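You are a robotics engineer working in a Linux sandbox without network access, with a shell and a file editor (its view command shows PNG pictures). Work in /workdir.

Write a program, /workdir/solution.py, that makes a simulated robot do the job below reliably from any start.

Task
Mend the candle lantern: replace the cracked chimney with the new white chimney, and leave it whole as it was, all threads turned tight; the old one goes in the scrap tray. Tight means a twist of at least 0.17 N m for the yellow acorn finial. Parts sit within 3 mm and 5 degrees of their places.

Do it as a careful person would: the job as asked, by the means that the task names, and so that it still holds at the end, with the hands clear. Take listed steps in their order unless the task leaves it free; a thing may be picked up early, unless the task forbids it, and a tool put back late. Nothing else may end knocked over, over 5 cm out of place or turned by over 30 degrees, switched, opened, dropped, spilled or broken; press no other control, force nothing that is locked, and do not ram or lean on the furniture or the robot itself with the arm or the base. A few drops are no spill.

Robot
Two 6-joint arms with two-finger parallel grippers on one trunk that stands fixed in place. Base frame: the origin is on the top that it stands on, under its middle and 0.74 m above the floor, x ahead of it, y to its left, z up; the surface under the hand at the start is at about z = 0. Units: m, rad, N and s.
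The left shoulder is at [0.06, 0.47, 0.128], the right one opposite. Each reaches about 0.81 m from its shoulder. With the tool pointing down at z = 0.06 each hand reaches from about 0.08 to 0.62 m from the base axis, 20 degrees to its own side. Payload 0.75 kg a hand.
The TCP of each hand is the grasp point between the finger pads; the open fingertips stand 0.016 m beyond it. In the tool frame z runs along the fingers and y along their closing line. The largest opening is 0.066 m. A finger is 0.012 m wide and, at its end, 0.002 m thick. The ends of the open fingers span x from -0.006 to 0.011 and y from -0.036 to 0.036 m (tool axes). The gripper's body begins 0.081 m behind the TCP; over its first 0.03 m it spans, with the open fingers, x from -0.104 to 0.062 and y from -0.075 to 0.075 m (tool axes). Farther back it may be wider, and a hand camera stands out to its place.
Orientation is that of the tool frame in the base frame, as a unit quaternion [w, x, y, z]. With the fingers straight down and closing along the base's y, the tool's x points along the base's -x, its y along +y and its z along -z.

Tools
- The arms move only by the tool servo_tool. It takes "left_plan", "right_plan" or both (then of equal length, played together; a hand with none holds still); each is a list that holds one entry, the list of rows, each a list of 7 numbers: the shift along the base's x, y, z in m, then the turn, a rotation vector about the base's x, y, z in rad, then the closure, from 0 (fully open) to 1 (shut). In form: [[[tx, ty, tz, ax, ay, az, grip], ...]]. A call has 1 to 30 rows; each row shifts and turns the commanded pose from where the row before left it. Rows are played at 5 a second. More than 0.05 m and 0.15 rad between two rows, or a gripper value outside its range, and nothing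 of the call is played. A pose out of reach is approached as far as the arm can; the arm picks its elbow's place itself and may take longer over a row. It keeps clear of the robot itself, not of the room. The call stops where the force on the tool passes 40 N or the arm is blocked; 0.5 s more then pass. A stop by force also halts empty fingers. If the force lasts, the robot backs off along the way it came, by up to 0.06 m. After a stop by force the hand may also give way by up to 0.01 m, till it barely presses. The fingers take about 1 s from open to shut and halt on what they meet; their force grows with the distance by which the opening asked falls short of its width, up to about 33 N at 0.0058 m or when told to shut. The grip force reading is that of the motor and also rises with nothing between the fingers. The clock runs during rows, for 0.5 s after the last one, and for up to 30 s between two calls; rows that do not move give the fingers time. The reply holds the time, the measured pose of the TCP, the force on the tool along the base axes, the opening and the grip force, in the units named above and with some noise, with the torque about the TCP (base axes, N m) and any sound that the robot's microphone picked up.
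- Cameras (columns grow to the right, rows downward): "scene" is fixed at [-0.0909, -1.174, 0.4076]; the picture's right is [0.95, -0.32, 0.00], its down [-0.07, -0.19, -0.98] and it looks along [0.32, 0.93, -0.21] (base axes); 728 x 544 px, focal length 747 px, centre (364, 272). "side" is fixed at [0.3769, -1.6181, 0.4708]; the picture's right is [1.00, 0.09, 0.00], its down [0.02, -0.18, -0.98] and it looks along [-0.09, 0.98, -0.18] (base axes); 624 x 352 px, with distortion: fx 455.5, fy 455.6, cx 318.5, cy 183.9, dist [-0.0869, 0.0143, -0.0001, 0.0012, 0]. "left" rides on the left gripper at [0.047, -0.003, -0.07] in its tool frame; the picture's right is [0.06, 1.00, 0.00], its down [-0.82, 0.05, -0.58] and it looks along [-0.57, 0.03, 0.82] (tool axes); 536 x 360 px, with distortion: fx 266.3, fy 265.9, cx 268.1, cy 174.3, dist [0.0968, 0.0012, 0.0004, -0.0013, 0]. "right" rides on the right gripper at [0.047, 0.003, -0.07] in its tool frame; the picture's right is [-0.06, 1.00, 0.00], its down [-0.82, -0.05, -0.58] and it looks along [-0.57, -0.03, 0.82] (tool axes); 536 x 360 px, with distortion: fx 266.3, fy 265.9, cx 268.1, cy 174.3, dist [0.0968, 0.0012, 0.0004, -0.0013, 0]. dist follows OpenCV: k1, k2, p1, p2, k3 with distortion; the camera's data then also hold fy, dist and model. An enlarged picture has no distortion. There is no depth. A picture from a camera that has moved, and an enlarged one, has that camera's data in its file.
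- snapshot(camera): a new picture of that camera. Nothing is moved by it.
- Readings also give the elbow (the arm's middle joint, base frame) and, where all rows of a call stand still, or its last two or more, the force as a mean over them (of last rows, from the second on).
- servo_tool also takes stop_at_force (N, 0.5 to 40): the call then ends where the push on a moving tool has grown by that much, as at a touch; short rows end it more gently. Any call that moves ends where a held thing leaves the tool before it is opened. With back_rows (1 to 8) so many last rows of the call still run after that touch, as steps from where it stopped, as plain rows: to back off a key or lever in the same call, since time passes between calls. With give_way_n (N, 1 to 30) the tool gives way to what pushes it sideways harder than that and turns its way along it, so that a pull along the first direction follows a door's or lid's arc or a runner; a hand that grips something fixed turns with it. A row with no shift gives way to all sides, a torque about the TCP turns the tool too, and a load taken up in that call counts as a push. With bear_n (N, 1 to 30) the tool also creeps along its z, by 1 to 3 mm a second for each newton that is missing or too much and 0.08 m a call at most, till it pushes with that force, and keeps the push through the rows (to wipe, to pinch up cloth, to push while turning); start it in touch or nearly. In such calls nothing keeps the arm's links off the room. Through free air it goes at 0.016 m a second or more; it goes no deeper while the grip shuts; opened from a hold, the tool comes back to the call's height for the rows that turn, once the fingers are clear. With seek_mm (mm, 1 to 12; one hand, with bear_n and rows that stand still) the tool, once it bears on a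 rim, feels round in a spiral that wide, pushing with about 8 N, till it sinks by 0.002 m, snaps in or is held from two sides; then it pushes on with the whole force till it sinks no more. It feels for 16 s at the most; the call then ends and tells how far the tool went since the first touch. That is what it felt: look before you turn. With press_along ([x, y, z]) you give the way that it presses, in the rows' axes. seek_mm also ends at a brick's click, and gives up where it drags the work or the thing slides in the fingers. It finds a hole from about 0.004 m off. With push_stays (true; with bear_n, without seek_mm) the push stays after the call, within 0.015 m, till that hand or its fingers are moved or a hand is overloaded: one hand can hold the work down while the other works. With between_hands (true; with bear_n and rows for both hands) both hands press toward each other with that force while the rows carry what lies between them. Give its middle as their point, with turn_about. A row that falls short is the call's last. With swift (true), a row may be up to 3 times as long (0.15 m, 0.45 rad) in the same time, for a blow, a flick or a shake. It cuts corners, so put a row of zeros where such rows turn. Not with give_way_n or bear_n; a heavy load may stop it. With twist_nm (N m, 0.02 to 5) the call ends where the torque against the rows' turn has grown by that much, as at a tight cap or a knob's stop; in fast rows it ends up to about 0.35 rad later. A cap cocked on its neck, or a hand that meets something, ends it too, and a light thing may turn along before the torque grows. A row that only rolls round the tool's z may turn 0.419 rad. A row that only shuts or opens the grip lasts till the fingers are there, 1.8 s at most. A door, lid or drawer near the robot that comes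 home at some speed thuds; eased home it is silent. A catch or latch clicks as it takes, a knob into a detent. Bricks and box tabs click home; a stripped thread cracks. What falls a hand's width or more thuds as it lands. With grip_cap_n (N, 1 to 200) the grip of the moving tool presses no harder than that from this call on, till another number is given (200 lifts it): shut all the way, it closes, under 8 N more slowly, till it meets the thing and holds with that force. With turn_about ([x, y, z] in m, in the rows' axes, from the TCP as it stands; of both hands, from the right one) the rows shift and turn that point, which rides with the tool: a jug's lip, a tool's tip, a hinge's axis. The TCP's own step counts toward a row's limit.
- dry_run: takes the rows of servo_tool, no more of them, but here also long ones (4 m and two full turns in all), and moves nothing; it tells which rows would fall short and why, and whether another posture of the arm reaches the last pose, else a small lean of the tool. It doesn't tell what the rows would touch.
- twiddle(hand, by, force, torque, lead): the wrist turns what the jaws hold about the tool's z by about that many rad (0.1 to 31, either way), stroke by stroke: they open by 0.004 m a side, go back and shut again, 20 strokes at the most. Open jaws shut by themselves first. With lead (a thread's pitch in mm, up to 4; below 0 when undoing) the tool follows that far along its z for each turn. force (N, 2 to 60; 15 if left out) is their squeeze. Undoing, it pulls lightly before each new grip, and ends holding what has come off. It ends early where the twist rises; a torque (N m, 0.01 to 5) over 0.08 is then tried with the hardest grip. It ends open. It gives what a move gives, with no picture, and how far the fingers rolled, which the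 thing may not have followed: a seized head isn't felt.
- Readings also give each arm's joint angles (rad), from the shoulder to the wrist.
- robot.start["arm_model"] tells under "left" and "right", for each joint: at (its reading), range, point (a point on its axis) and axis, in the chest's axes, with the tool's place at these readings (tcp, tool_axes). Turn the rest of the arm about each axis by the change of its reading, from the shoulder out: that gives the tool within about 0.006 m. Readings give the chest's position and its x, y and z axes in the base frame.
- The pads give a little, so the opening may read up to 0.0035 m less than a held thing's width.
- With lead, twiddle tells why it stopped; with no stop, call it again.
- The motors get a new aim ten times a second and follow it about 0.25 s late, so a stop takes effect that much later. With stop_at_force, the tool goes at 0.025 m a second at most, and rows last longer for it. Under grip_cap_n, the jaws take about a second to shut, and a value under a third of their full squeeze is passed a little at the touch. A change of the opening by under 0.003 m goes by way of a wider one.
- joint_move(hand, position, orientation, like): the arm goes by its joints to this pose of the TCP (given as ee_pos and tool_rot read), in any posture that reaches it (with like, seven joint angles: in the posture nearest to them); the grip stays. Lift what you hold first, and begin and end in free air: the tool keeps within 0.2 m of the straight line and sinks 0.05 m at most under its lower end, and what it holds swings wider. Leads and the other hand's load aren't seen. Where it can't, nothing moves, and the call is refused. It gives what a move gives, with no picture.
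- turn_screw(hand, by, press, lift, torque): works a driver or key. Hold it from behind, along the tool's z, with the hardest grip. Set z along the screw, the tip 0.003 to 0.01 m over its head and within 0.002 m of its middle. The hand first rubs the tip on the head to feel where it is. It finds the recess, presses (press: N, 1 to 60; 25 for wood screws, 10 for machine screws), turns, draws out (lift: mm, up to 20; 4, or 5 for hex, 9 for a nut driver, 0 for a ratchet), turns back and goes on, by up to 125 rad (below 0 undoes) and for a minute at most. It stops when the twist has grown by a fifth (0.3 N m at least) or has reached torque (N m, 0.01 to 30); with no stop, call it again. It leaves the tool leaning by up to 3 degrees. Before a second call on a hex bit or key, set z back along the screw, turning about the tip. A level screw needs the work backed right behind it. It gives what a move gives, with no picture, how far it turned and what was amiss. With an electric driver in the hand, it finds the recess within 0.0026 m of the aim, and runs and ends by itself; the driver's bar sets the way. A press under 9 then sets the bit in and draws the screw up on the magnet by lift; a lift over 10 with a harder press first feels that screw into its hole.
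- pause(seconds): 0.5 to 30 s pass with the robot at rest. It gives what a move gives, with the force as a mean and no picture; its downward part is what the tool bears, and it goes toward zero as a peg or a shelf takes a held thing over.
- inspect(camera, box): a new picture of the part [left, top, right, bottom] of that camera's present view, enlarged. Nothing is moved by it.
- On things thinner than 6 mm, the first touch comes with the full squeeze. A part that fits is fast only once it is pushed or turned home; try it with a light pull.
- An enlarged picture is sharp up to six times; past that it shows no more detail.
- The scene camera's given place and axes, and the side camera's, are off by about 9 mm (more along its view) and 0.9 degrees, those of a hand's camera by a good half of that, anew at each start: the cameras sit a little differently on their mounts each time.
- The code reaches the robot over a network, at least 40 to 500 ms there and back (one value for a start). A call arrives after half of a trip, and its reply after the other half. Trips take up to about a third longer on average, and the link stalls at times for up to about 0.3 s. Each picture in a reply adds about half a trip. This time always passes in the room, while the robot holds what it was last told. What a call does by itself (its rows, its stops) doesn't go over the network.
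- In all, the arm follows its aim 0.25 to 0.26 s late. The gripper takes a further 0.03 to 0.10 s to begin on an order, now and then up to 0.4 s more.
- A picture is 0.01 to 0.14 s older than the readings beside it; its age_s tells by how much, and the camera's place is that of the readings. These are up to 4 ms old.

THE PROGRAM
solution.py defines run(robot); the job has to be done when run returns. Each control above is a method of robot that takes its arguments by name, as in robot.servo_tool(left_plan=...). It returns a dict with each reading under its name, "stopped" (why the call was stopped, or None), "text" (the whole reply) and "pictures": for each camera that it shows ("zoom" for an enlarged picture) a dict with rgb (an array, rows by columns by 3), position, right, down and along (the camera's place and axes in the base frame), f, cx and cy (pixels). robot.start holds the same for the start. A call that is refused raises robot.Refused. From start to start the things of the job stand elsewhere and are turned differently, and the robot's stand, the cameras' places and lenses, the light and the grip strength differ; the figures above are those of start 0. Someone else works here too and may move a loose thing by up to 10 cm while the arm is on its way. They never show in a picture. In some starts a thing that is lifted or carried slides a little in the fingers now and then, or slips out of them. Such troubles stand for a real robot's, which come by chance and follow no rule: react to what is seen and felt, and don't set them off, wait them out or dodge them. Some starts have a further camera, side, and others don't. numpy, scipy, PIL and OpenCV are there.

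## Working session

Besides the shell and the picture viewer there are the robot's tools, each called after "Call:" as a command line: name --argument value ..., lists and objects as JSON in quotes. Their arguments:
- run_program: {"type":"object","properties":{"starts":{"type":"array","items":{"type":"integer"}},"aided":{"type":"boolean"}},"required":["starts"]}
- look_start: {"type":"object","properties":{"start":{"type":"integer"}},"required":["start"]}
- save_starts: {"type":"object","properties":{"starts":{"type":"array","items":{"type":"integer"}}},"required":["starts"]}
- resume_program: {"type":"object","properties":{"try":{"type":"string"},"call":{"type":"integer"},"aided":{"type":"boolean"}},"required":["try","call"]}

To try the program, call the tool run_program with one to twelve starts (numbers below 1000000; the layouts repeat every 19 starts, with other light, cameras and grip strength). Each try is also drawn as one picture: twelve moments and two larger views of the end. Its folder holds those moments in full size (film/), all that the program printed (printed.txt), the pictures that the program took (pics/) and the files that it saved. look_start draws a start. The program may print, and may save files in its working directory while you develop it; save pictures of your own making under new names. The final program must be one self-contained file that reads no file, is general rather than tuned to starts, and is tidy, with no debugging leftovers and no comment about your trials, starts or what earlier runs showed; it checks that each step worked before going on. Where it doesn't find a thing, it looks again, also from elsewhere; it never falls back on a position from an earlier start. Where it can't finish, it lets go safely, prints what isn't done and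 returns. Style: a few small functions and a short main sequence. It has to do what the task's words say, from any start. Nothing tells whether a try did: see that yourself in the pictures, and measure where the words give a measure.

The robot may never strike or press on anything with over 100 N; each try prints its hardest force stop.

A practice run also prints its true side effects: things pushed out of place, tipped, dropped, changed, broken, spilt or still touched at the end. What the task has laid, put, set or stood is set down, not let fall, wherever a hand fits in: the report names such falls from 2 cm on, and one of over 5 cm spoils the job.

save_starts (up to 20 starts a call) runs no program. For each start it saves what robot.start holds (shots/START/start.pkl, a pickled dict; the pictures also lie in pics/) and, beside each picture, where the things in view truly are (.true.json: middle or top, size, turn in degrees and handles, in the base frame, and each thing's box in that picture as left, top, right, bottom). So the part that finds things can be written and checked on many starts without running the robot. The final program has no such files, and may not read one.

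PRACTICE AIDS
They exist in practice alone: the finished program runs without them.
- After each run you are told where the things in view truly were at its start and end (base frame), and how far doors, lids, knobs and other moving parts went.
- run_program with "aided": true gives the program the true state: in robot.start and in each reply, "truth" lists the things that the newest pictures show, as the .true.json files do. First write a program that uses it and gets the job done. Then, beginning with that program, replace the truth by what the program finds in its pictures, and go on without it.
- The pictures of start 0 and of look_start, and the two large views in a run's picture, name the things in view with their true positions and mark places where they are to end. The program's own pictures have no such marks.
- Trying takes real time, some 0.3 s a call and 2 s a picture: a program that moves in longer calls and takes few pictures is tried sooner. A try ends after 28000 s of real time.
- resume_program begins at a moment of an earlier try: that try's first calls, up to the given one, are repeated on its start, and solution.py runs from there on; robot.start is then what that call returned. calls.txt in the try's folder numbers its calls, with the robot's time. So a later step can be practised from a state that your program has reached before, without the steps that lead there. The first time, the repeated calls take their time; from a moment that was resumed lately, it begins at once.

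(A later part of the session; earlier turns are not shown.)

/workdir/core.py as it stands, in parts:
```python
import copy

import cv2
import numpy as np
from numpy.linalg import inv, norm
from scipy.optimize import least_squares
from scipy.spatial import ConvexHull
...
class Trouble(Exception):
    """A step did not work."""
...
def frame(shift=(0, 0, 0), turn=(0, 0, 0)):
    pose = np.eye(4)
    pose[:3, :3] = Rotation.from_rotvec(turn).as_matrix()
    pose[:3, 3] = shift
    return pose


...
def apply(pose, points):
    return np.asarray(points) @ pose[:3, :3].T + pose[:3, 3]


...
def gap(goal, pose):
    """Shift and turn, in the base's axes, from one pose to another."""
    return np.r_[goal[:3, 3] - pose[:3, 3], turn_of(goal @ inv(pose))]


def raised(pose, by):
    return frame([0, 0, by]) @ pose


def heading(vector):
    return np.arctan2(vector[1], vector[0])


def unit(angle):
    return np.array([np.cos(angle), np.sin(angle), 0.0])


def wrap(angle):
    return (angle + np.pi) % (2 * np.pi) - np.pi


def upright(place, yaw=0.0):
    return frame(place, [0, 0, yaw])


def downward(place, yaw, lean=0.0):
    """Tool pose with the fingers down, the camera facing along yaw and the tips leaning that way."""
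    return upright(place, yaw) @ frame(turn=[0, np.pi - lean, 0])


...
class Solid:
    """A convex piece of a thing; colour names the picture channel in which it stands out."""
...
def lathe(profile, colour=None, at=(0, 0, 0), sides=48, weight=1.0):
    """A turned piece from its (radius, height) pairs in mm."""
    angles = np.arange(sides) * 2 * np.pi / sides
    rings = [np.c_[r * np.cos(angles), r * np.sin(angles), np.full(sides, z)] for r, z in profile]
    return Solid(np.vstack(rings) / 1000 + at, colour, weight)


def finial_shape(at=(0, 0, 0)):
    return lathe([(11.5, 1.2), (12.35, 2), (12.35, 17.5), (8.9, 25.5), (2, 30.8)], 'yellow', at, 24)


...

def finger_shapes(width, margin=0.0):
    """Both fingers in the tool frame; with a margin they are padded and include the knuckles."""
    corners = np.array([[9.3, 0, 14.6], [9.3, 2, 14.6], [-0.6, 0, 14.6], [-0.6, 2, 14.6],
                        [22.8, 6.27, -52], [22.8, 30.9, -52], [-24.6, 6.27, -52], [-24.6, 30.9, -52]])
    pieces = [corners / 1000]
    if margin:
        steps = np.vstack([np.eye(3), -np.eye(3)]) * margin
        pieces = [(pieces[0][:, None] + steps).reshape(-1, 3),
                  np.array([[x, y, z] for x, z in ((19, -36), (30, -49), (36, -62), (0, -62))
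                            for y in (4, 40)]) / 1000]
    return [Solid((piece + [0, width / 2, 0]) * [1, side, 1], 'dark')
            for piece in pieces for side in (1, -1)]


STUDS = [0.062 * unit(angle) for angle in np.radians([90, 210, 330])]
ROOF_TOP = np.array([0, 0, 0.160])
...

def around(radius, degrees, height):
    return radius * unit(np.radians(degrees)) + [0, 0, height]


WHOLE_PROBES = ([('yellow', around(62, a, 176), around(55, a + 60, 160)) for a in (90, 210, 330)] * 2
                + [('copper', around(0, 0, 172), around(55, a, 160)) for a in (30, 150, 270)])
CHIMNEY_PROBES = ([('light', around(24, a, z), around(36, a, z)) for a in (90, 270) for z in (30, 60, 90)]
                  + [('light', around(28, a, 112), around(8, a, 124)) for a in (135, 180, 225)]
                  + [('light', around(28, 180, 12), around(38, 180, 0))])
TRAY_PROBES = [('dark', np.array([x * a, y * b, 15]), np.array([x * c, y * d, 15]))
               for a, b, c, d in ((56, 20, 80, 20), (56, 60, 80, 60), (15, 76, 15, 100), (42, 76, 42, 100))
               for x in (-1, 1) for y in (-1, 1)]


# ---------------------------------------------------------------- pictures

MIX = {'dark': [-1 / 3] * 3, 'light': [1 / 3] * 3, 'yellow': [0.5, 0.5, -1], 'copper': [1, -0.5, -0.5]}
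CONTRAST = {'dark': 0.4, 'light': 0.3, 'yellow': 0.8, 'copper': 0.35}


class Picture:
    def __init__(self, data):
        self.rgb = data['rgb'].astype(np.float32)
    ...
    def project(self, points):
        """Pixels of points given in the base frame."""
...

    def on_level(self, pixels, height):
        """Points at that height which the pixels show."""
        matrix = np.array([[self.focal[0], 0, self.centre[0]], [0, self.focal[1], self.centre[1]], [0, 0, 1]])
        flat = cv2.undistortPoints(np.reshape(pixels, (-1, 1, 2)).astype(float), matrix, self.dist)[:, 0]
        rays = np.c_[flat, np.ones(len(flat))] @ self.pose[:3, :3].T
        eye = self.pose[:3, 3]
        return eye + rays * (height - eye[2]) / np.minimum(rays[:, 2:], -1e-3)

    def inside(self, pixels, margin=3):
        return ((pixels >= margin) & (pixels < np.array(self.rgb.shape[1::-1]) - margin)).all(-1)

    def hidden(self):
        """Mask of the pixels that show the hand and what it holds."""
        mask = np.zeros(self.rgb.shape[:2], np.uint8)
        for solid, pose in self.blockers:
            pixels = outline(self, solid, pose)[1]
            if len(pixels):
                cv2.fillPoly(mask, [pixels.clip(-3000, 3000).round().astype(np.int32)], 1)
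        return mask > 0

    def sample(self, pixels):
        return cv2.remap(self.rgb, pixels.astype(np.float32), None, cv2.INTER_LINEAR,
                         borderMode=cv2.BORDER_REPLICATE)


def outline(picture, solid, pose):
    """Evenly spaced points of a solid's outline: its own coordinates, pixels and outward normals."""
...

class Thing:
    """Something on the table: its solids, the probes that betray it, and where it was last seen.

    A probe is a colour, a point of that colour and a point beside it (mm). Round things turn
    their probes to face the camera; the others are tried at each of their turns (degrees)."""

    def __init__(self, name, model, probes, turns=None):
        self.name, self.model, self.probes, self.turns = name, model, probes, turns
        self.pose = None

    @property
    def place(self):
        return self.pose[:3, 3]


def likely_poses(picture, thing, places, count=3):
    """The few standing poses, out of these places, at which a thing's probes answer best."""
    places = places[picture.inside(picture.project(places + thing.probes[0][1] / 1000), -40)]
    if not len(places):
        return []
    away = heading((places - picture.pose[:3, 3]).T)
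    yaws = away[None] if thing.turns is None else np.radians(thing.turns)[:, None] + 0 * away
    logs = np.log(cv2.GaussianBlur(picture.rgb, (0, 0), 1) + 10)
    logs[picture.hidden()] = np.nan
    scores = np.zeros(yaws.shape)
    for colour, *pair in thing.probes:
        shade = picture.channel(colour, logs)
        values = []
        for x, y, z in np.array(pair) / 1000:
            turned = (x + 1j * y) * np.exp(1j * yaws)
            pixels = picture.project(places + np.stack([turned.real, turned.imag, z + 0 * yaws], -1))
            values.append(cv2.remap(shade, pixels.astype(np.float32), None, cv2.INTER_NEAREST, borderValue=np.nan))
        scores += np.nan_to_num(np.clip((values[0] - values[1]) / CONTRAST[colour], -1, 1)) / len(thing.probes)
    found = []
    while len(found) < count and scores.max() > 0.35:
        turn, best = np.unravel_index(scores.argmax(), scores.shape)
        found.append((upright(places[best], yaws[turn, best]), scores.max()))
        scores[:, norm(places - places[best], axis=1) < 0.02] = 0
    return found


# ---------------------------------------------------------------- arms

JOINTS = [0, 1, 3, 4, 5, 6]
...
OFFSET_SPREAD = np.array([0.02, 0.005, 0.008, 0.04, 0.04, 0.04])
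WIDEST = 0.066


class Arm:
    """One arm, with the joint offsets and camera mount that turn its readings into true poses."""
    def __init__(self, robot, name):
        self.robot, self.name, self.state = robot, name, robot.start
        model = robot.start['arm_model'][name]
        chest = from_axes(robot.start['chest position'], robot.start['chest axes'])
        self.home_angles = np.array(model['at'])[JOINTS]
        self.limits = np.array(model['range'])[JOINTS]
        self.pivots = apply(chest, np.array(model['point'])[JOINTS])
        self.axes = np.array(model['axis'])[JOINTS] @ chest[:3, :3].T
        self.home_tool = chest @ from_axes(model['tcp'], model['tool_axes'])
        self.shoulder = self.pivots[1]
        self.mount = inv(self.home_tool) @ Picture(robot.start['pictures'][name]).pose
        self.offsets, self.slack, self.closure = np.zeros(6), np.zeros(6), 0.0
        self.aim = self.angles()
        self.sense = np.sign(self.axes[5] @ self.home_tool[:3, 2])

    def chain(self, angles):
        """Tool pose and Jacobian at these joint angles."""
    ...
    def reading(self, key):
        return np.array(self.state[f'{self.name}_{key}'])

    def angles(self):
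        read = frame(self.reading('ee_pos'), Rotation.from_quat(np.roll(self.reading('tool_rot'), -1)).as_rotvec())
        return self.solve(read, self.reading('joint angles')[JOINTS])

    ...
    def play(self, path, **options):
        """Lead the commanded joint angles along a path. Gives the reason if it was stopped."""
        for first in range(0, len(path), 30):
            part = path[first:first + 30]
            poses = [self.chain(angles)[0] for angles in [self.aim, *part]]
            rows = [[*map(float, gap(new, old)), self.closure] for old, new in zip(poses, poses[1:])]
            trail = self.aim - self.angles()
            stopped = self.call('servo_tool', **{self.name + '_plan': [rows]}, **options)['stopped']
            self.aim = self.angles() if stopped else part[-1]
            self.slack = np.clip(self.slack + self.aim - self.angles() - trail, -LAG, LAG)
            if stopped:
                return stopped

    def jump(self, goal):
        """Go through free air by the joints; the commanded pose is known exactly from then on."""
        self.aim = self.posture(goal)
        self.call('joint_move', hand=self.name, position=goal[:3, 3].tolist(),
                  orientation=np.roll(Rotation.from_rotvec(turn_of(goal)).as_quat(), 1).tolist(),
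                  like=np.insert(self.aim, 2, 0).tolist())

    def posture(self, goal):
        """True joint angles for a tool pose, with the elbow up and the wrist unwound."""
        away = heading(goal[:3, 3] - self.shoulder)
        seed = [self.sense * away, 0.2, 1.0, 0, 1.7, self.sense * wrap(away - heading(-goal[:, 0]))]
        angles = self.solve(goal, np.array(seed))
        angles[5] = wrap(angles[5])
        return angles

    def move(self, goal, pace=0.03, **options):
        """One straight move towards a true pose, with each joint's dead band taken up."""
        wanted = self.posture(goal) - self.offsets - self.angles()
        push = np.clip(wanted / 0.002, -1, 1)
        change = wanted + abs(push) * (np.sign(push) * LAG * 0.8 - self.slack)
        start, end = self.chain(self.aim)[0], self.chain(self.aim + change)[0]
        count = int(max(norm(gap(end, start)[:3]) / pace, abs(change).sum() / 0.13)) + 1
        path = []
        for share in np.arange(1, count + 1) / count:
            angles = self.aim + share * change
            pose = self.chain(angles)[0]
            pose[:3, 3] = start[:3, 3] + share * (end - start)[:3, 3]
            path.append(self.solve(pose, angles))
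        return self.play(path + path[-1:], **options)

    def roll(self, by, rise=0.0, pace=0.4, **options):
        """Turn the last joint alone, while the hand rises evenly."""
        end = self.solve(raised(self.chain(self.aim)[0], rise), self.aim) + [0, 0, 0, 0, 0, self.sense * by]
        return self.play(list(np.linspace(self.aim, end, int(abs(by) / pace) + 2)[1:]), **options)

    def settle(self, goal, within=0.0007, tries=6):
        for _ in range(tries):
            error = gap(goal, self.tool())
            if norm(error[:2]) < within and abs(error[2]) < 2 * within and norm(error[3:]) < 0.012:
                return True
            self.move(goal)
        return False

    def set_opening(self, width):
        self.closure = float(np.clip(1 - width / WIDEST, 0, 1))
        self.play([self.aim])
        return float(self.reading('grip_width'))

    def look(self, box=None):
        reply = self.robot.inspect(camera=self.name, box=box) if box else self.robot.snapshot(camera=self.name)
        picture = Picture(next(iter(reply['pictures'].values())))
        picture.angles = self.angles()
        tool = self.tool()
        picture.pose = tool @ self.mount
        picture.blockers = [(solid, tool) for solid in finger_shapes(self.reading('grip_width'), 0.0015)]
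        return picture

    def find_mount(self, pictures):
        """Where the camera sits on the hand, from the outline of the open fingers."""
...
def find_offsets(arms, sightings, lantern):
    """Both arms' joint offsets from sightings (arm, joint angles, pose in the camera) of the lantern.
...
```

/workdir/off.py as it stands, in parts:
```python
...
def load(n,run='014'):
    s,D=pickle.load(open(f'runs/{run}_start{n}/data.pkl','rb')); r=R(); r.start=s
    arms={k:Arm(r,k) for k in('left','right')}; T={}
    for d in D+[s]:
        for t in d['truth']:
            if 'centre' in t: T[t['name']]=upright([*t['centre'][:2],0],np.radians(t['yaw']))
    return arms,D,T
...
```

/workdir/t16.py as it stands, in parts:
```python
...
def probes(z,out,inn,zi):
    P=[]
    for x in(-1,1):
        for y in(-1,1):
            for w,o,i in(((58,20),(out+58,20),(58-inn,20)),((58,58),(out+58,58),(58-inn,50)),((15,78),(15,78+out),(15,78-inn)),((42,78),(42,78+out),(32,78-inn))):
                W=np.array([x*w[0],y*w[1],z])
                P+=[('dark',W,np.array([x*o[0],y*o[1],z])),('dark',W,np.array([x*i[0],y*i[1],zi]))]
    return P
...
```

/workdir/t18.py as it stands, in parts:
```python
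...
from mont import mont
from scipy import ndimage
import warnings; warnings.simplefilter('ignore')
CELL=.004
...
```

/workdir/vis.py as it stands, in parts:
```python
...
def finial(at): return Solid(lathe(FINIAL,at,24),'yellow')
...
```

View /workdir/v/a.png

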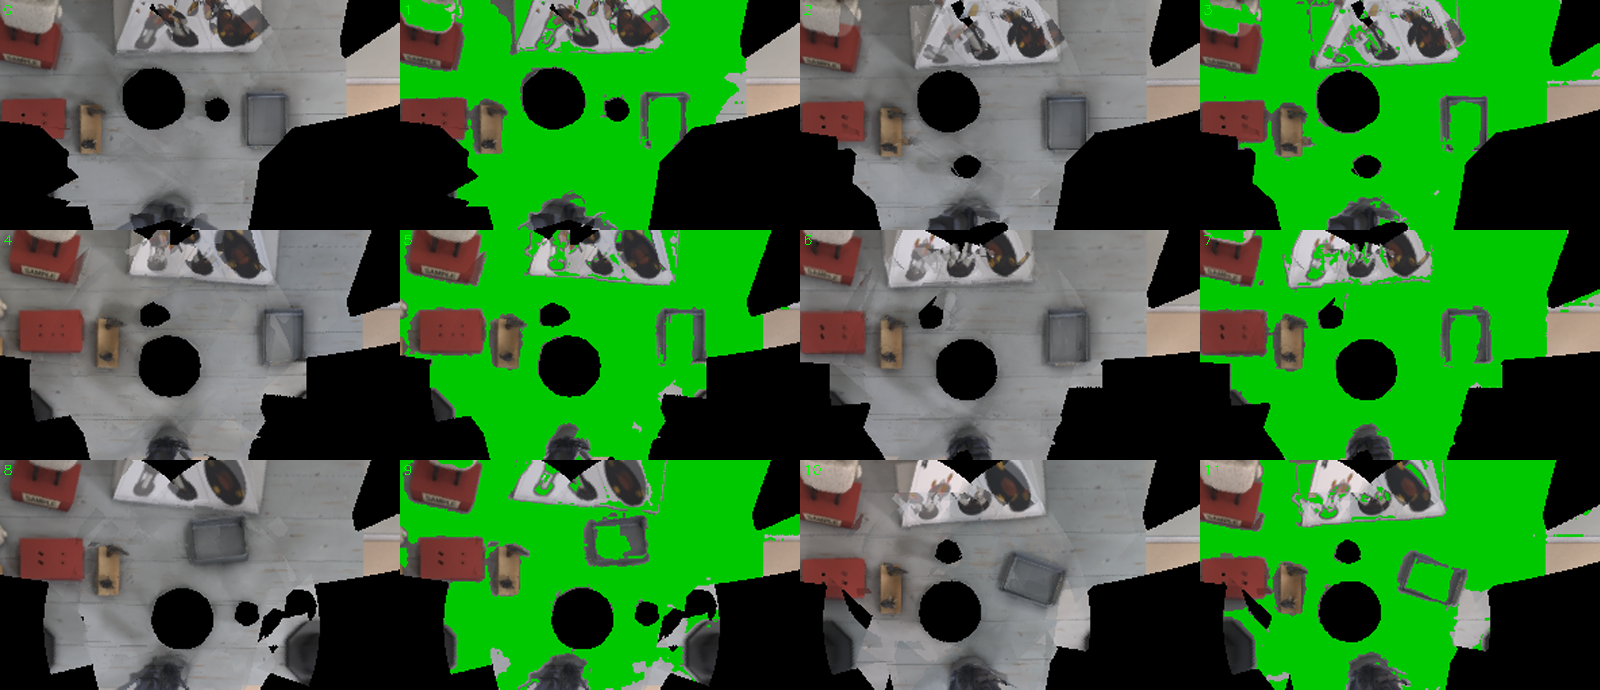

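```bash
cd /workdir; cp core.py core_v1.py; python3 - <<'E'
s=open('core.py').read()
s=s.replace("import copy\n","import copy\nimport warnings\nfrom dataclasses import dataclass\n")
s=s.replace("from scipy.optimize","from scipy import ndimage\nfrom scipy.optimize")
a=s.index("def finial_shape"); b=s.index("def finger_shapes")
s=s[:a]+'''def shifted(model, by):
    return [Solid(solid.points + by, solid.colour, solid.weight) for solid in model]


def ring_shape():
    round_ring, round_wire = np.meshgrid(np.arange(20) * np.pi / 10, np.arange(12) * np.pi / 6)
    radius = 17 + 3 * np.cos(round_wire)
    points = [radius * np.cos(round_ring), 3 * np.sin(round_wire), 58 + radius * np.sin(round_ring)]
    return Solid(np.reshape(points, (3, -1)).T / 1000, 'copper', 0.5)


'''+s[b:]
a=s.index("STUDS = ["); b=s.index("# ---------------------------------------------------------------- pictures")
s=s[:a]+'''def around(radius, degrees, height):
    return radius * unit(np.radians(degrees)) + [0, 0, height]


POSTS = [around(0.062, angle, 0) for angle in (90, 210, 330)]
ROOF_SEAT, ROOF_TOP, CHIMNEY_SEAT = (np.array([0, 0, height]) for height in (0.150, 0.160, 0.024))
FINIAL = [lathe([(11.5, 1.2), (12.35, 2), (12.35, 17.5), (8.9, 25.5), (2, 30.8)], 'yellow', sides=24)]
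ROOF = [lathe([(78, 0), (78, 10)], 'dark', sides=96), lathe([(27, 10), (25, 18), (7, 38)], 'copper'), ring_shape()]
STAND = [lathe([(82, 0), (82, 14), (74, 24)], 'dark', sides=96)]
CHIMNEY = [lathe([(28, 0), (28, 124)], 'light'), lathe([(24.6, 124.3), (24.6, 124.4)], 'dark')]

WHOLE_PROBES = ([('yellow', around(62, a, 176), around(55, a + 60, 160)) for a in (90, 210, 330)] * 2
                + [('copper', around(0, 0, 172), around(55, a, 160)) for a in (30, 150, 270)])
CHIMNEY_PROBES = ([('light', around(24, a, z), around(36, a, z)) for a in (90, 270) for z in (30, 60, 90)]
                  + [('light', around(28, a, 112), around(8, a, 124)) for a in (135, 180, 225)]
                  + [('light', around(28, 180, 12), around(38, 180, 0))])
FINIAL_PROBES = [('yellow', around(6, a, 15), around(26, a, 15)) for a in range(0, 360, 60)]
ROOF_PROBES = ([('copper', around(10, a, 22), around(50, a, 10)) for a in (90, 180, 270)]
               + [('dark', around(68, a, 10), around(92, a, 5)) for a in range(0, 360, 60)])


'''+s[b:]
a=s.index("class Thing:"); b=s.index("def likely_poses")
s=s[:a]+s[b:]
s=s.replace("def likely_poses(picture, thing, places, count=3):","def likely_poses(picture, probes, places, turns=None, count=3):")
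s=s.replace('''    """The few standing poses, out of these places, at which a thing's probes answer best."""
    places = places[picture.inside(picture.project(places + thing.probes[0][1] / 1000), -40)]''','''    """The few standing poses, out of these places, at which the probes answer best.

    A probe is a colour, a point of that colour and a point beside it (mm). The probes are tried
    at each of the turns, or else turned to face the camera."""
    places = places[picture.inside(picture.project(places + probes[0][1] / 1000), -40)]''')
s=s.replace("away[None] if thing.turns is None else np.radians(thing.turns)[:, None] + 0 * away","away[None] if turns is None else turns[:, None] + 0 * away")
s=s.replace("in thing.probes:","in probes:").replace("len(thing.probes)","len(probes)")
s=s.replace("found.append((upright(places[best], yaws[turn, best]), scores.max()))","found.append(upright(places[best], yaws[turn, best]))")
s=s.replace('''    logs = np.log(cv2.GaussianBlur(picture.rgb, (0, 0), 1) + 10)
    logs[picture.hidden()] = np.nan
    scores''','''    logs = picture.logs()
    scores''')
a=s.index("    def hidden(self):"); b=s.index("    def sample(self")
s=s[:a]+'''    def logs(self, blockers=()):
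        """Logarithms of the colours; not a number where the hand, its load or a blocker is seen."""
        mask = np.zeros(self.rgb.shape[:2], np.uint8)
        for solid, pose in [*self.blockers, *blockers]:
            pixels = outline(self, solid, pose)[1]
            if len(pixels):
                cv2.fillPoly(mask, [pixels.clip(-3000, 3000).round().astype(np.int32)], 1)
        return np.where(mask[..., None], np.nan, np.log(cv2.GaussianBlur(self.rgb, (0, 0), 1) + 10))

'''+s[b:]
a=s.index("    def on_level"); b=s.index("    def inside")
s=s[:a]+s[b:]
s=s.replace('''# ---------------------------------------------------------------- arms
''','''# ---------------------------------------------------------------- the table from above

CELL = 0.004
CELLS = np.stack(np.meshgrid(np.arange(-0.04, 0.66, CELL), np.arange(-0.68, 0.56, CELL), 0, indexing='ij'), -1)[:, :, 0]


def top_view(pictures, blockers):
    """For each cell, how much lighter and how much more coloured than the bare table it looks."""
    layers = []
    for picture in pictures:
        pixels = picture.project(CELLS + [0, 0, 0.02]).astype(np.float32)
        layer = cv2.remap(picture.logs(blockers), pixels, None, cv2.INTER_NEAREST, borderValue=[np.nan] * 3)
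        layer[norm((CELLS - picture.pose[:3, 3])[..., :2], axis=-1) > 0.5] = np.nan
        layers.append(layer)
    layers = np.array(layers)
    with warnings.catch_warnings():
        warnings.simplefilter('ignore')
        for _ in range(3):
            layers -= np.nanmedian(layers - np.nanmedian(layers, 0), (1, 2), keepdims=True)
        merged = np.nanmedian(layers, 0)
    merged -= np.nanmedian(merged, (0, 1))
    return merged.mean(-1), np.ptp(merged, axis=-1)


def free_room(light, colour):
    """For each cell, how far the bare table is seen to extend round it."""
    plain = ndimage.median_filter((light > -0.4) & (light < 0.22) & (colour < 0.12), 3)
    even = ndimage.morphological_gradient(ndimage.median_filter(np.nan_to_num(light), 3), 3) < 0.25
    return ndimage.distance_transform_edt(np.pad(plain & even, 1))[1:-1, 1:-1] * CELL


def tray_pose(light, colour, wanted):
    """Pose of the best grey rectangle with dark walls among the wanted cells, if there is one."""
    def mean(values, mask):
        total, seen = (cv2.filter2D(np.float32(image), -1, np.float32(mask / mask.sum()), borderType=0)
                       for image in (np.nan_to_num(values), np.isfinite(light)))
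        return total / np.maximum(seen, 0.7)
    shade = np.clip(-light / 0.5, 0, 1) * (colour < 0.25)
    floor = (colour < 0.25) & (light > -0.8) & (light < 0)
    steps, yaws, scores = np.arange(-34, 35) * CELL, np.radians(np.arange(0, 180, 6)), []
    for yaw in yaws:
        local = (steps[:, None] + 1j * steps) * np.exp(-1j * yaw)
        beyond = np.maximum(abs(local.real) - 0.060, abs(local.imag) - 0.080)
        walls = mean(shade, abs(beyond + 0.005) < 0.007) - mean(shade, abs(beyond - 0.020) < 0.008)
        scores.append(walls * mean(floor, beyond < -0.022) * wanted)
    turn, row, column = np.unravel_index(np.argmax(scores), np.shape(scores))
    return upright(CELLS[row, column], yaws[turn]) if np.max(scores) > 0.4 else None


# ---------------------------------------------------------------- arms
''')
s=s.replace("WIDEST = 0.066\n","WIDEST = 0.066\nWRIST, REACH = 0.2, 0.598       # from the grasp point to the wrist, and at most from there to the shoulder\nCRUISE = 0.265                  # height at which the empty hand clears everything\n")
s=s.replace("""        self.sense = np.sign(self.axes[5] @ self.home_tool[:3, 2])
""","""        self.sense = np.sign(self.axes[5] @ self.home_tool[:3, 2])
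        self.load, self.grip = None, np.eye(4)
""")
s=s.replace('''            if stopped:
                return stopped
''','''            if self.load and self.reading('grip_width') < self.load.width - 0.004:
                lost = self.let_go()
                raise Trouble(f'the {lost.name} slipped from the {self.name} hand')
            if stopped and 'twist_nm' not in options:
                raise Trouble(f'the {self.name} arm was stopped: {stopped}')
            if stopped:
                return stopped
''')
s=s.replace('''    def move(self, goal''','''    def distance(self, place):
        return norm((place - self.shoulder)[..., :2], axis=-1)

    def bearing(self, place):
        return heading(place - self.shoulder)

    def reaches(self, goal):
        return (norm(apply(goal, [0, 0, -WRIST]) - self.shoulder) <= REACH
                and self.posture(goal)[4] < self.limits[4, 1] - 0.15)

    def eased(self, pose):
        """Tool pose that brings the load, or the empty hand, there: leaning outward as far as reach needs."""
        place = pose[:3, 3]
        for lean in np.radians(np.arange(50)):
            goal = frame(place, lean * unit(self.bearing(place) - np.pi / 2)) @ frame(-place) @ pose @ inv(self.grip)
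            if self.reaches(goal):
                return goal
        raise Trouble(f'a place is out of the {self.name} arm\\'s reach')

    def held(self):
        return self.tool() @ self.grip

    def move(self, goal''')
s=s.replace("        away = heading(goal[:3, 3] - self.shoulder)\n","        away = self.bearing(goal[:3, 3])\n")
s=s.replace('''    def set_opening(self, width):''','''    def rise(self, height):
        """Go straight up till the load, or the empty hand, is at that height."""
        start = self.held()
        climb = height - start[2, 3]
        for by in np.linspace(0, climb, int(climb / 0.07) + 2)[1:] if climb > 0.008 else []:
            self.move(self.eased(raised(start, by)))

    def travel(self, pose):
        """Go up and across till the load, or the empty hand, is high above that pose."""
        height = max(self.load.cruise if self.load else CRUISE, pose[2, 3])
        goal = self.eased(raised(pose, height - pose[2, 3]))
        error = gap(goal, self.tool())
        if norm(error[:3]) > 0.01 or norm(error[3:]) > 0.05:
            self.rise(height)
            self.move(goal)

    def push_down(self, by):
        """Lower the commanded pose; gives how far the hand followed."""
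        before = self.tool()[2, 3]
        self.move(raised(self.tool(), -by))
        return before - self.tool()[2, 3]

    def let_go(self):
        thing = self.load
        thing.pose, self.load, self.grip = self.held(), None, np.eye(4)
        self.set_opening(thing.opening)
        return thing

    def set_opening(self, width):''')
s=s.replace('''        picture.angles = self.angles()
        tool = self.tool()
        picture.pose = tool @ self.mount
        picture.blockers = [(solid, tool) for solid in finger_shapes(self.reading('grip_width'), 0.0015)]
        return picture
''','''        picture.angles, picture.opening = self.angles(), self.reading('grip_width')
        self.place_camera(picture)
        if self.load:
            picture.blockers += [(solid, self.held()) for solid in self.load.model]
        return picture

    def place_camera(self, picture):
        tool = self.chain(picture.angles + self.offsets)[0]
        picture.pose = tool @ self.mount
        picture.blockers = [(solid, tool) for solid in finger_shapes(picture.opening, 0.0015)]
''')
open('core.py','w').write(s)
E
cat > job.py <<'E'


# ---------------------------------------------------------------- the things

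@dataclass(eq=False)
class Thing:
    name: str
    model: list
    probes: list
    radius: float
    height: float
    hold: float = 0.0           # height of the grasp point above its foot
    width: float = 0.0          # what the fingers close on
    opening: float = WIDEST     # how far they open round it
    cruise: float = 0.19        # height of its foot while it is carried
    round: bool = True
    seat: np.ndarray = None     # its place in the lantern
    mounted: bool = False
    pose: np.ndarray = None

    @property
    def place(self):
        return self.pose[:3, 3]

    @property
    def yaw(self):
        return heading(self.pose[:, 0])

    def hull(self):
        return lathe([(self.radius * 1000 + 8, z) for z in (0, self.height * 1000)]), self.pose


class Bench:
    """The arms, the things on the table and the free room between them."""

    def __init__(self, robot):
        self.arms = [Arm(robot, 'left'), Arm(robot, 'right')]
        self.lantern = Thing('lantern', [], WHOLE_PROBES, 0.082, 0.229, 0.230, 0.006, 0.03, 0.008, False)
        self.roof = Thing('roof', ROOF, ROOF_PROBES, 0.078, 0.079, 0.080, 0.006, 0.03, 0.19, False, ROOF_SEAT)
        self.old, self.new = (Thing(name, CHIMNEY, CHIMNEY_PROBES, 0.028, 0.124, 0.111, 0.056, seat=CHIMNEY_SEAT)
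                              for name in ('cracked chimney', 'white chimney'))
        self.finials = [Thing('finial', FINIAL, FINIAL_PROBES, 0.0125, 0.031, 0.024, 0.0245, 0.036, 0.245,
                              seat=post + ROOF_TOP) for post in POSTS]
        self.tray = Thing('scrap tray', [], [], 0.1, 0.03)
        self.parts = [self.roof, self.old, self.new, *self.finials]
        self.room = None
        for part in [self.roof, self.old, *self.finials]:
            self.set_mounted(part, True)

    def set_mounted(self, part, mounted):
        part.mounted = mounted
        self.lantern.model = STAND + [solid for part in self.parts if part.mounted and part.model is not CHIMNEY
                                      for solid in shifted(part.model, part.seat)]

    def seat(self, part):
        return self.lantern.pose @ frame(part.seat)

    def standing(self, but=None):
        """The known things that stand on the table."""
        busy = [but, *(arm.load for arm in self.arms)]
        return [thing for thing in [self.lantern, self.tray, *self.parts]
                if thing.pose is not None and not thing.mounted and thing not in busy]

    def arm_for(self, *places):
        """The arm that best reaches all these places; the other one gets out of its way."""
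        arm = min(self.arms, key=lambda arm: max(arm.distance(place) for place in places))
        for other in self.arms:
            if other is not arm:
                other.travel(resting(other))
        return arm


# ---------------------------------------------------------------- looking

def stance(arm, degrees, radius, height, facing=None):
    """Tool pose at a bearing inward from straight ahead and a radius from the shoulder."""
    place = arm.shoulder * [1, 1, 0] + around(radius, arm.sense * degrees, height)
    return downward(place, arm.sense * np.radians(degrees if facing is None else facing))


def resting(arm):
    return stance(arm, 0, 0.25, 0.31)


def viewpoint(arm, place, back=0.06, swing=0.0, height=CRUISE):
    """Tool pose that faces a place from nearer the shoulder, swung aside round it."""
    radius = np.clip(arm.distance(place) - back, 0.24, 0.46)
    spot = arm.shoulder * [1, 1, 0] + radius * unit(arm.bearing(place) + arm.sense * swing) + [0, 0, height]
    facing = heading(place - spot) if norm((place - spot)[:2]) > 0.04 else arm.bearing(place)
    return downward(spot, facing)


def sweep(arm):
    pictures = []
    for degrees, facing in ((0, 100), (10, 10), (45, 45), (80, 80)):
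        arm.travel(stance(arm, degrees, 0.24, 0.30, facing))
        pictures.append(arm.look())
    return pictures


def whole_lantern(picture, lantern):
    """For each of its three ways round, the lantern's best pose in a picture and how well it matches."""
    def refit(guess):
        return fit(picture, lantern.model, guess, [0.02] * 3 + [0.06, 0.06, 0.2], 18)
    guesses = likely_poses(picture, WHOLE_PROBES, CELLS[::2, ::2].reshape(-1, 3), np.radians(np.arange(0, 120, 12)), 2)
    pose, quality = max(map(refit, guesses), key=lambda found: found[1], default=(None, 0))
    return [refit(pose @ upright([0, 0, 0], turn * 2 * np.pi / 3)) for turn in range(3)] if quality > 0.5 else []


def survey(bench):
    """Look over the table with both hands, calibrate them on the lantern and map the free room."""
    lantern, pictures, sightings = bench.lantern, [], []
    for arm in bench.arms:
        arm.jump(resting(arm))
    for arm in bench.arms:
        wide = sweep(arm)
        if arm.find_mount(wide) < 0.7:
            raise Trouble(f'the {arm.name} camera does not show its fingers clearly')
        found = []
        for picture in wide:
            arm.place_camera(picture)
            found += whole_lantern(picture, lantern)
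        if found:
            lantern.pose = max(found, key=lambda pair: pair[1])[0]
        if lantern.pose is None:
            raise Trouble('the lantern is not to be seen')
        pictures += [(arm, picture) for picture in wide]
        for back, swing, height in ((0.05, 0, 0.27), (0.11, 0.1, 0.29), (0.11, -0.35, 0.28)):
            arm.travel(viewpoint(arm, lantern.place, back, swing, height))
            picture = arm.look()
            pictures.append((arm, picture))
            found = whole_lantern(picture, lantern)
            if found:
                sightings.append((arm, picture, found))
        arm.travel(resting(arm))
    calibrate(bench, sightings)
    for arm, picture in pictures:
        arm.place_camera(picture)
    chart(bench, [picture for _, picture in pictures])


def calibrate(bench, sightings):
    def nearest(found, yaw):
        return min(found, key=lambda pair: abs(wrap(heading(pair[0][:, 0]) - yaw)))
    if any(sum(seen[0] is arm for seen in sightings) < 2 for arm in bench.arms):
        raise Trouble('the lantern was not seen well enough')
    yaw = max((heading(pose[:, 0]) for pose, _ in sightings[0][2]),
              key=lambda yaw: sum(nearest(found, yaw)[1] for _, _, found in sightings))
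    relative = [(arm, picture.angles, inv(picture.pose) @ nearest(found, yaw)[0]) for arm, picture, found in sightings]
    bench.lantern.pose, miss = find_offsets(bench.arms, relative, upright(bench.lantern.place, yaw))
    if miss > 8:
        raise Trouble('the views of the lantern disagree')


def chart(bench, pictures):
    """Find the white chimney, the tray and the free room in the survey's pictures."""
    places = CELLS[norm(CELLS - bench.lantern.place, axis=-1) > 0.1][::2]
    found = [fit(picture, CHIMNEY, guess, [0.01, 0.01, 0.002, 0.004, 0.004, 0.1])
             for picture in pictures for guess in likely_poses(picture, CHIMNEY_PROBES, places, count=1)]
    pose, quality = max(found, key=lambda pair: pair[1], default=(None, 0))
    if quality < 0.6:
        raise Trouble('the white chimney is not to be seen')
    bench.new.pose = upright(pose[:3, 3] * [1, 1, 0])
    view = top_view(pictures, [bench.lantern.hull(), bench.new.hull()])
    bench.room, bench.tray.pose = free_room(*view), tray_pose(*view, True)
    if bench.tray.pose is None:
        raise Trouble('the scrap tray is not to be seen')


STANDING = [0.01, 0.01, 0.003, 0.006, 0.006, 0.1]


def recognise(bench, picture, thing):
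    """Find a thing in a picture: where it was, or else anywhere near. True if it is found."""
    others = [other for other in bench.standing(thing) if other is not bench.tray]
    blockers = [(solid, other.pose) for other in others for solid in other.model]
    pose, quality = fit(picture, thing.model, level(thing.pose), STANDING, 12, blockers)
    if quality < 0.6:
        places = CELLS[norm((CELLS - thing.place)[..., :2], axis=-1) < 0.15] + thing.place * [0, 0, 1]
        for other in others:
            places = places[norm((places - other.place)[:, :2], axis=1) > other.radius]
        turns = [0] if thing.round else np.radians([0, -20, 20, -40, 40])
        found = [fit(picture, thing.model, upright(guess[:3, 3], thing.yaw + turn), STANDING, 12, blockers)
                 for guess in likely_poses(picture, thing.probes, places) for turn in turns]
        pose, quality = max(found, key=lambda pair: pair[1], default=(None, 0))
    if quality >= 0.6:
        thing.pose = pose
    return quality >= 0.6


def level(pose):
    return upright(pose[:3, 3], heading(pose[:, 0]))


def locate(bench, arm, thing):
    """Look for a thing from above its last place, then from other sides."""
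    if not arm.load:
        arm.open_wide()
    for back, swing in ((0.06, 0), (0.14, 0.3), (0.14, -0.3), (-0.03, 0.15), (0.2, 0)):
        arm.travel(viewpoint(arm, thing.place, back, swing) @ arm.grip)
        if recognise(bench, arm.look(), thing):
            return
    raise Trouble(f'the {thing.name} is not to be seen')


def refine(arm, thing):
    """Measure a thing anew from close by."""
    pose, quality = fit(arm.look(), thing.model, level(thing.pose), [0.004, 0.004, 0.003, 0.005, 0.005, 0.05])
    if quality < 0.6:
        raise Trouble(f'the {thing.name} is not where it was')
    thing.pose = pose


def measure_grip(arm):
    """See how the load lies in the fingers."""
    picture, thing = arm.look(), arm.load
    arm.place_camera(picture)
    pivot = frame([0, 0, thing.hold])
    spread = [0.003, 0.003, 0.003, 0.05, 0.05, 1e-4 if thing.round else 0.05]
    pose, quality = fit(picture, shifted(thing.model, -pivot[:3, 3]), arm.held() @ pivot, spread, 18)
    if quality < 0.5:
        raise Trouble(f'the {thing.name} does not lie in the fingers as it should')
    arm.grip = inv(arm.tool()) @ pose @ inv(pivot)


# ---------------------------------------------------------------- picking and placing

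def facing(bench, arm, part, place):
    """Pose of a part at a place, turned to the arm as it is in its seat."""
    seat = bench.seat(part)
    return upright(place, heading(seat[:, 0]) + arm.bearing(place) - arm.bearing(seat[:3, 3]))


def grip_for(bench, arm, part):
    """The tool's pose in a part's frame: across the ring or between the posts, leaning as reach needs."""
    seat = bench.seat(part) if part.seat is not None else part.pose
    away = arm.bearing(seat[:3, 3]) - heading(seat[:, 0])
    first, step, draw = ((away, 1, 0) if part.model is FINIAL else
                         (np.pi / 6, np.pi / 3, 0.06) if part.model is CHIMNEY else (0, np.pi, 0.025))
    yaw = first + step * np.round((away - first) / step)
    for lean in np.radians(np.arange(0, 21, 2)):
        hold = downward([0, 0, part.hold], yaw, lean) @ frame([-0.003 * (not part.round), 0, 0])
        if arm.reaches(raised(seat, draw) @ hold) and arm.reaches(raised(part.pose, 0.02) @ hold):
            break
    return hold


def approach(arm, thing, hold):
    """Bring the open fingers down round a thing that was just seen."""
    above = thing.height - thing.hold + 0.024
    arm.travel(level(thing.pose) @ hold)
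    arm.move(arm.eased(raised(level(thing.pose) @ hold, above)))
    refine(arm, thing)
    arm.set_opening(thing.opening)
    arm.settle(arm.eased(raised(level(thing.pose) @ hold, above)), 0.0015)
    arm.settle(level(thing.pose) @ hold, 0.001)


def close_on(arm, thing):
    if abs(arm.set_opening(0) - thing.width) > 0.004:
        arm.set_opening(thing.opening)
        raise Trouble(f'the fingers missed the {thing.name}')
    arm.load, arm.grip = thing, inv(arm.tool()) @ thing.pose


def pick(bench, arm, part):
    """Take a part from its seat or from the table, and lift it clear."""
    locate(bench, arm, bench.lantern if part.mounted else part)
    if part.mounted:
        part.pose = bench.seat(part)
    elif part.round:
        part.pose = facing(bench, arm, part, part.place)
    approach(arm, part, grip_for(bench, arm, part))
    close_on(arm, part)
    arm.move(arm.eased(raised(arm.held(), 0.025)), 0.005)
    bench.set_mounted(part, False)
    arm.rise(part.cruise)
    measure_grip(arm)


def lower(arm, goal, start=0.005):
    """Lower the load on a pose till it rests. Gives how much higher than that pose it stands."""
    arm.settle(arm.eased(raised(goal, start)))
    while arm.held()[2, 3] > goal[2, 3] - 0.012:
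        before = arm.held()[2, 3]
        arm.move(arm.eased(raised(goal, before - goal[2, 3] - 0.004)))
        if before - arm.held()[2, 3] < 0.002:
            return arm.held()[2, 3] - goal[2, 3]
    raise Trouble(f'the {arm.load.name} found nothing to stand on')


def set_down(arm, goal):
    arm.travel(goal)
    arm.move(arm.eased(raised(goal, 0.04)))
    measure_grip(arm)
    if lower(arm, goal, 0.008) > 0.006:
        raise Trouble(f'something is in the way of the {arm.load.name}')
    arm.let_go()
    arm.rise(CRUISE)


def free_place(bench, arm, part):
    """The nearest place on the table with room for a part and for the hand round it."""
    margin = bench.room - max(part.radius + 0.015, 0.06)
    for other in bench.standing(part):
        beside = 0.115 if other.height > part.hold + 0.06 else max(part.radius + 0.015, 0.045)
        margin = np.minimum(margin, norm((CELLS - other.place)[..., :2], axis=-1) - other.radius - beside)
    margin = np.minimum(margin, norm(CELLS, axis=-1) - 0.15)
    margin = np.minimum(margin, 0.14 - abs(arm.distance(CELLS) - 0.39))
    score = np.minimum(margin, 0.02) - 0.02 * norm((CELLS - arm.held()[:3, 3])[..., :2], axis=-1)
    best = np.unravel_index(score.argmax(), score.shape)
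    if margin[best] < -0.02:
        raise Trouble(f'there is no room for the {part.name}')
    return CELLS[best]


def park(bench, arm):
    part = arm.load
    place = free_place(bench, arm, part)
    yaw = heading(arm.held()[:, 0]) + arm.bearing(place) - arm.bearing(arm.held()[:3, 3])
    if part.round:
        yaw = arm.bearing(place) - heading(-inv(arm.grip)[:, 0])
    set_down(arm, upright(place, yaw))


# ---------------------------------------------------------------- threads

STROKE = 5.8


def wrist_wound(arm, finial, way):
    """Tool pose at a finial from which the wrist can turn a whole stroke: way 1 screws on, -1 off."""
    return downward(finial.place + [0, 0, finial.hold], arm.bearing(finial.place) + way * STROKE / 2)


def regrip(arm, finial, way):
    """Open, wind the wrist back, centre the fingers on the finial again and close."""
    if arm.load:
        arm.let_go()
    arm.roll(-way * STROKE / 2 - arm.sense * (arm.aim[5] + arm.offsets[5]))
    refine(arm, finial)
    arm.settle(wrist_wound(arm, finial, way), 0.001)
    close_on(arm, finial)


def unscrew(bench, finial):
    arm = bench.arm_for(bench.seat(finial)[:3, 3])
    locate(bench, arm, bench.lantern)
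    finial.pose = bench.seat(finial)
    approach(arm, finial, grip_for(bench, arm, finial))
    regrip(arm, finial, -1)
    seated = finial.place[2]
    for _ in range(10):
        loose = finial.place[2] - seated > 0.0062
        arm.roll(-STROKE, 0.0006)
        if loose:
            break
        regrip(arm, finial, -1)
    arm.move(arm.eased(raised(arm.held(), 0.012)), 0.004)
    bench.set_mounted(finial, False)
    park(bench, arm)
E
cat > dev.py <<'E'

# ---- dev helpers
import pickle, time, sys, os, traceback
np.set_printoptions(precision=4,suppress=True,linewidth=200)
LOG=open('log.txt','w')
def say(*a): print(*a,file=LOG,flush=True)
class Rec:
    def __init__(s,robot): s.r=robot; s.start=robot.start; s.Refused=robot.Refused; s.truth=robot.start.get('truth'); s.n=0; s.np=0; s.t=0
    def __getattr__(s,name):
        def f(**k):
            t=time.time(); r=getattr(s.r,name)(**k); s.n+=1; s.t=r.get('clock',s.t)
            if r.get('pictures'): s.truth=r.get('truth')
            if name not in('snapshot','inspect','dry_run'):
                h=k.get('hand') or ('left' if 'left_plan' in k else 'right')
                extra={a:b for a,b in k.items() if not a.endswith('_plan') and a not in('hand','position','orientation','like')}
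                say(f'        [{s.n}] {name[:5]} {h[0]} t={r["clock"]}',extra or '','p',r[h+'_ee_pos'],'q',r[h+'_joint angles'][3:4]+r[h+'_joint angles'][5:],'F',r[h+'_contact_force'],'Tz',r[h+'_wrist_torque'][2],'w',r[h+'_grip_width'],r[h+'_grip_force'],('STOP '+r['stopped']) if r['stopped'] else '',r.get('sound') or '')
            return r
        return f
def show(pose):
    return 'p%s tilt%s yaw%.1f'%((pose[:3,3]*1e3).round(1),np.degrees(pose[:2,2]).round(1),np.degrees(heading(pose[:,0])))
def brief(x):
    if isinstance(x,(Thing,Arm)): return x.name
    if isinstance(x,np.ndarray) and x.shape==(4,4): return show(x)
    if isinstance(x,np.ndarray) and x.size<7: return str((x*1e3).round(1))
    if isinstance(x,(float,np.floating)): return '%.4f'%x
    if isinstance(x,(int,bool,np.bool_,str)): return str(x)
    if isinstance(x,tuple): return '('+', '.join(map(brief,x))+')'
    return ''
G={'depth':0,'robot':None}
NAMES={'lantern':'black candle lantern','roof':'round lantern roof','finial':'yellow acorn finial'}
def truth_of(thing):
    T=[t for t in (G['robot'].truth or []) if t['name']==NAMES.get(thing.name,thing.name) and 'centre' in t]
    if not T or thing.pose is None: return ''
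    t=min(T,key=lambda t:norm(np.array(t['centre'][:2])-thing.place[:2]))
    return 'TRUE %s z%s tilt%s yaw%s'%(t['centre'][:2],t['foot_top_z'][0],t['tilt'],t['yaw'])
def traced(f,name):
    def g(*a,**k):
        pad='  '*G['depth']; say(pad+'>',name,*map(brief,a),'t=%s n=%d'%(G['robot'].t,G['robot'].n)); G['depth']+=1
        try: r=f(*a,**k)
        except Trouble as e: say(pad+'!',name,'TROUBLE',e); raise
        finally: G['depth']-=1
        extra=[show(x.pose)+' '+truth_of(x) for x in a if isinstance(x,Thing) and x.pose is not None and name in('recognise','refine')]
        if name=='measure_grip': extra=['held',show(a[0].held()),'intool',show(frame(turn=[0,np.pi,0])@a[0].grip)]; a[0].load.pose=a[0].held(); extra.append(truth_of(a[0].load))
        if r is not None or extra: say(pad+'<',name,brief(r),*extra)
        return r
    return g
_fit=fit
def fit(*a,**k):
    r=_fit(*a,**k); say('        fit q=%.2f'%r[1],show(r[0]),'pic',getattr(a[0],'n','')); return r
_look=Arm.look
def look(self,*a,**k):
    p=_look(self,*a,**k); p.n=G['robot'].n
    os.makedirs('looks',exist_ok=True)
    pickle.dump(dict(rgb=p.rgb.astype(np.uint8),focal=p.focal,centre=p.centre,dist=p.dist,pose=p.pose,tool=self.tool(),opening=p.opening,arm=self.name,load=self.load and self.load.name,grip=self.grip,truth=G['robot'].truth,angles=p.angles),open(f'looks/{p.n:04d}.pkl','wb'))
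    return p
Arm.look=look
for _n in 'survey calibrate chart recognise locate refine measure_grip approach close_on pick lower set_down free_place park regrip unscrew find_offsets tray_pose grip_for screw_on tighten mount seat_roof seat_chimney scrap shift_lantern locate_tray check_whole stand_up'.split():
    if _n in globals(): globals()[_n]=traced(globals()[_n],_n)
def checkpoint(robot,name,obj):
    import types; m=types.ModuleType(__name__); m.__dict__.update(globals()); sys.modules[__name__]=m
    class P(pickle.Pickler):
        def persistent_id(s,o):
            if o is robot: return 'robot'
            for k in('FINIAL','ROOF','CHIMNEY','STAND','FINIAL_PROBES','ROOF_PROBES','CHIMNEY_PROBES','WHOLE_PROBES'):
                if o is globals()[k]: return k
    with open(f'ck_{name}.pkl','wb') as f: P(f).dump((robot.n,obj))
    say('CHECKPOINT',name,robot.n)
def restore(robot,path):
    class U(pickle.Unpickler):
        def persistent_load(s,o): return robot if o=='robot' else globals()[o]
        def find_class(s,m,n): return globals()[n] if n in globals() and not m.startswith(('numpy','scipy')) else super().find_class(m,n)
    robot.n,obj=U(open(path,'rb')).load(); return obj
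E
python3 - <<'E'
s=open('/workdir/core.py').read()
s=s.replace('''    def set_opening(self, width):
''','''    def open_wide(self):
        if self.closure:
            self.set_opening(WIDEST)

    def set_opening(self, width):
''')
a=s.index("    def push_down"); b=s.index("    def let_go")
s=s[:a]+s[b:]
open('/workdir/core.py','w').write(s)
E
cat > exp.py <<'E'
def run(robot):
    robot=G['robot']=Rec(robot); b=Bench(robot)
    try:
        survey(b); checkpoint(robot,'survey',b)
        say('FOUND',show(b.lantern.pose),show(b.new.pose),show(b.tray.pose),[np.degrees(a.offsets).round(1) for a in b.arms])
        cv2.imwrite('room.png',(b.room*1500).clip(0,255).astype(np.uint8)[::-1,::-1])
        for k,f in enumerate(b.finials): unscrew(b,f); checkpoint(robot,f'un{k}',b)
        a=b.arm_for(b.lantern.place); pick(b,a,b.roof); park(b,a); checkpoint(robot,'roof',b)
        a.open_wide()
        for back,sw in((.06,0),(.14,.3),(.14,-.3)):
            a.travel(viewpoint(a,b.roof.place,back,sw)); a.look()
        a=b.arm_for(b.lantern.place,b.tray.place)
        for back,sw in((.14,.3),(.14,-.3),(.06,0)):
            a.travel(viewpoint(a,b.lantern.place,back,sw)); a.look()
        b.old.pose=b.seat(b.old); approach(a,b.old,grip_for(b,a,b.old)); close_on(a,b.old)
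        a.move(a.eased(raised(a.held(),.025)),.005); b.set_mounted(b.old,False); a.look(); a.rise(.19); measure_grip(a)
        for sw in(.3,-.3,0):
            a.travel(viewpoint(a,b.tray.place,.06,sw)@a.grip); a.look()
        p=b.tray.place+[0,0,.004]; set_down(a,upright(p,a.bearing(p)-heading(-inv(a.grip)[:,0]))); checkpoint(robot,'old',b)
        for back,sw in((.06,0),(.14,.3)):
            a.travel(viewpoint(a,b.tray.place,back,sw)); a.look()
        for back,sw in((.14,.3),(.14,-.3),(.06,0),(0,0)):
            a.travel(viewpoint(a,b.lantern.place,back,sw)); a.look()
    except Exception: say(traceback.format_exc())
E
cat > mk.sh <<'E'
cd /workdir; cat core.py job.py dev.py exp.py > solution.py; python3 -m pyflakes solution.py 2>/dev/null | head; python3 -c "import ast;ast.parse(open('solution.py').read())"
E
sh mk.sh; python3 - <<'E'
import pickle,os
os.chdir('/tmp'); src=open('/workdir/solution.py').read(); exec(src)
class R: pass
r=R(); r.start=pickle.load(open('/workdir/shots/14/start.pkl','rb')); b=Bench(r)
for a in b.arms:
    print(a.sense,a.shoulder,a.limits.T)
    for d,f in ((0, 100), (10, 10), (45, 45), (80, 80)):
        s=stance(a,d,.24,.30,f); print(a.posture(s),np.degrees(np.arccos(-a.eased(s)[2,2])))
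    f=Thing('f',FINIAL,[],0,0,.024); f.pose=upright([.3,0,.16])
    print('wound',a.posture(wrist_wound(a,f,-1)),a.posture(wrist_wound(a,f,1)))
E
```

```text
-1.0 [0.06  0.47  0.128] [[-3.0543 -1.8151  0.0349 -3.0543 -1.8326 -3.0543]
 [ 3.0543  1.2217  3.1067  3.0543  2.1991  3.0543]]
[ 0.0008 -0.3659  1.7003 -0.0009  1.8071 -1.7459] 0.0
[ 0.1749 -0.3653  1.6999 -0.0001  1.8079 -0.0008] 0.0
[ 0.7858 -0.3653  1.6999 -0.0001  1.8079 -0.0008] 0.0
[ 1.3966 -0.3653  1.6999 -0.0001  1.8079 -0.0008] 8.537736462515939e-07
wound [ 1.099   0.6708  0.7064 -0.0003  1.7636 -2.9008] [1.0989 0.6709 0.7063 0.0001 1.7637 2.899 ]
1.0 [ 0.0604 -0.47    0.128 ] [[-3.0543 -1.8151  0.0349 -3.0543 -1.8326 -3.0543]
 [ 3.0543  1.2217  3.1067  3.0543  2.1991  3.0543]]
[ 0.0005 -0.3656  1.7001 -0.0008  1.8069 -1.7454] 0.0
[ 0.1741 -0.3654  1.7     0.      1.8078 -0.0008] 0.0
[ 0.785  -0.3654  1.7     0.      1.8078 -0.0008] 0.0
[ 1.3958 -0.3654  1.7     0.      1.8078 -0.0008] 8.537736462515939e-07
wound [1.0992 0.6696 0.7084 0.0002 1.7628 2.8996] [ 1.0993  0.6698  0.708  -0.0002  1.763  -2.9004]
```

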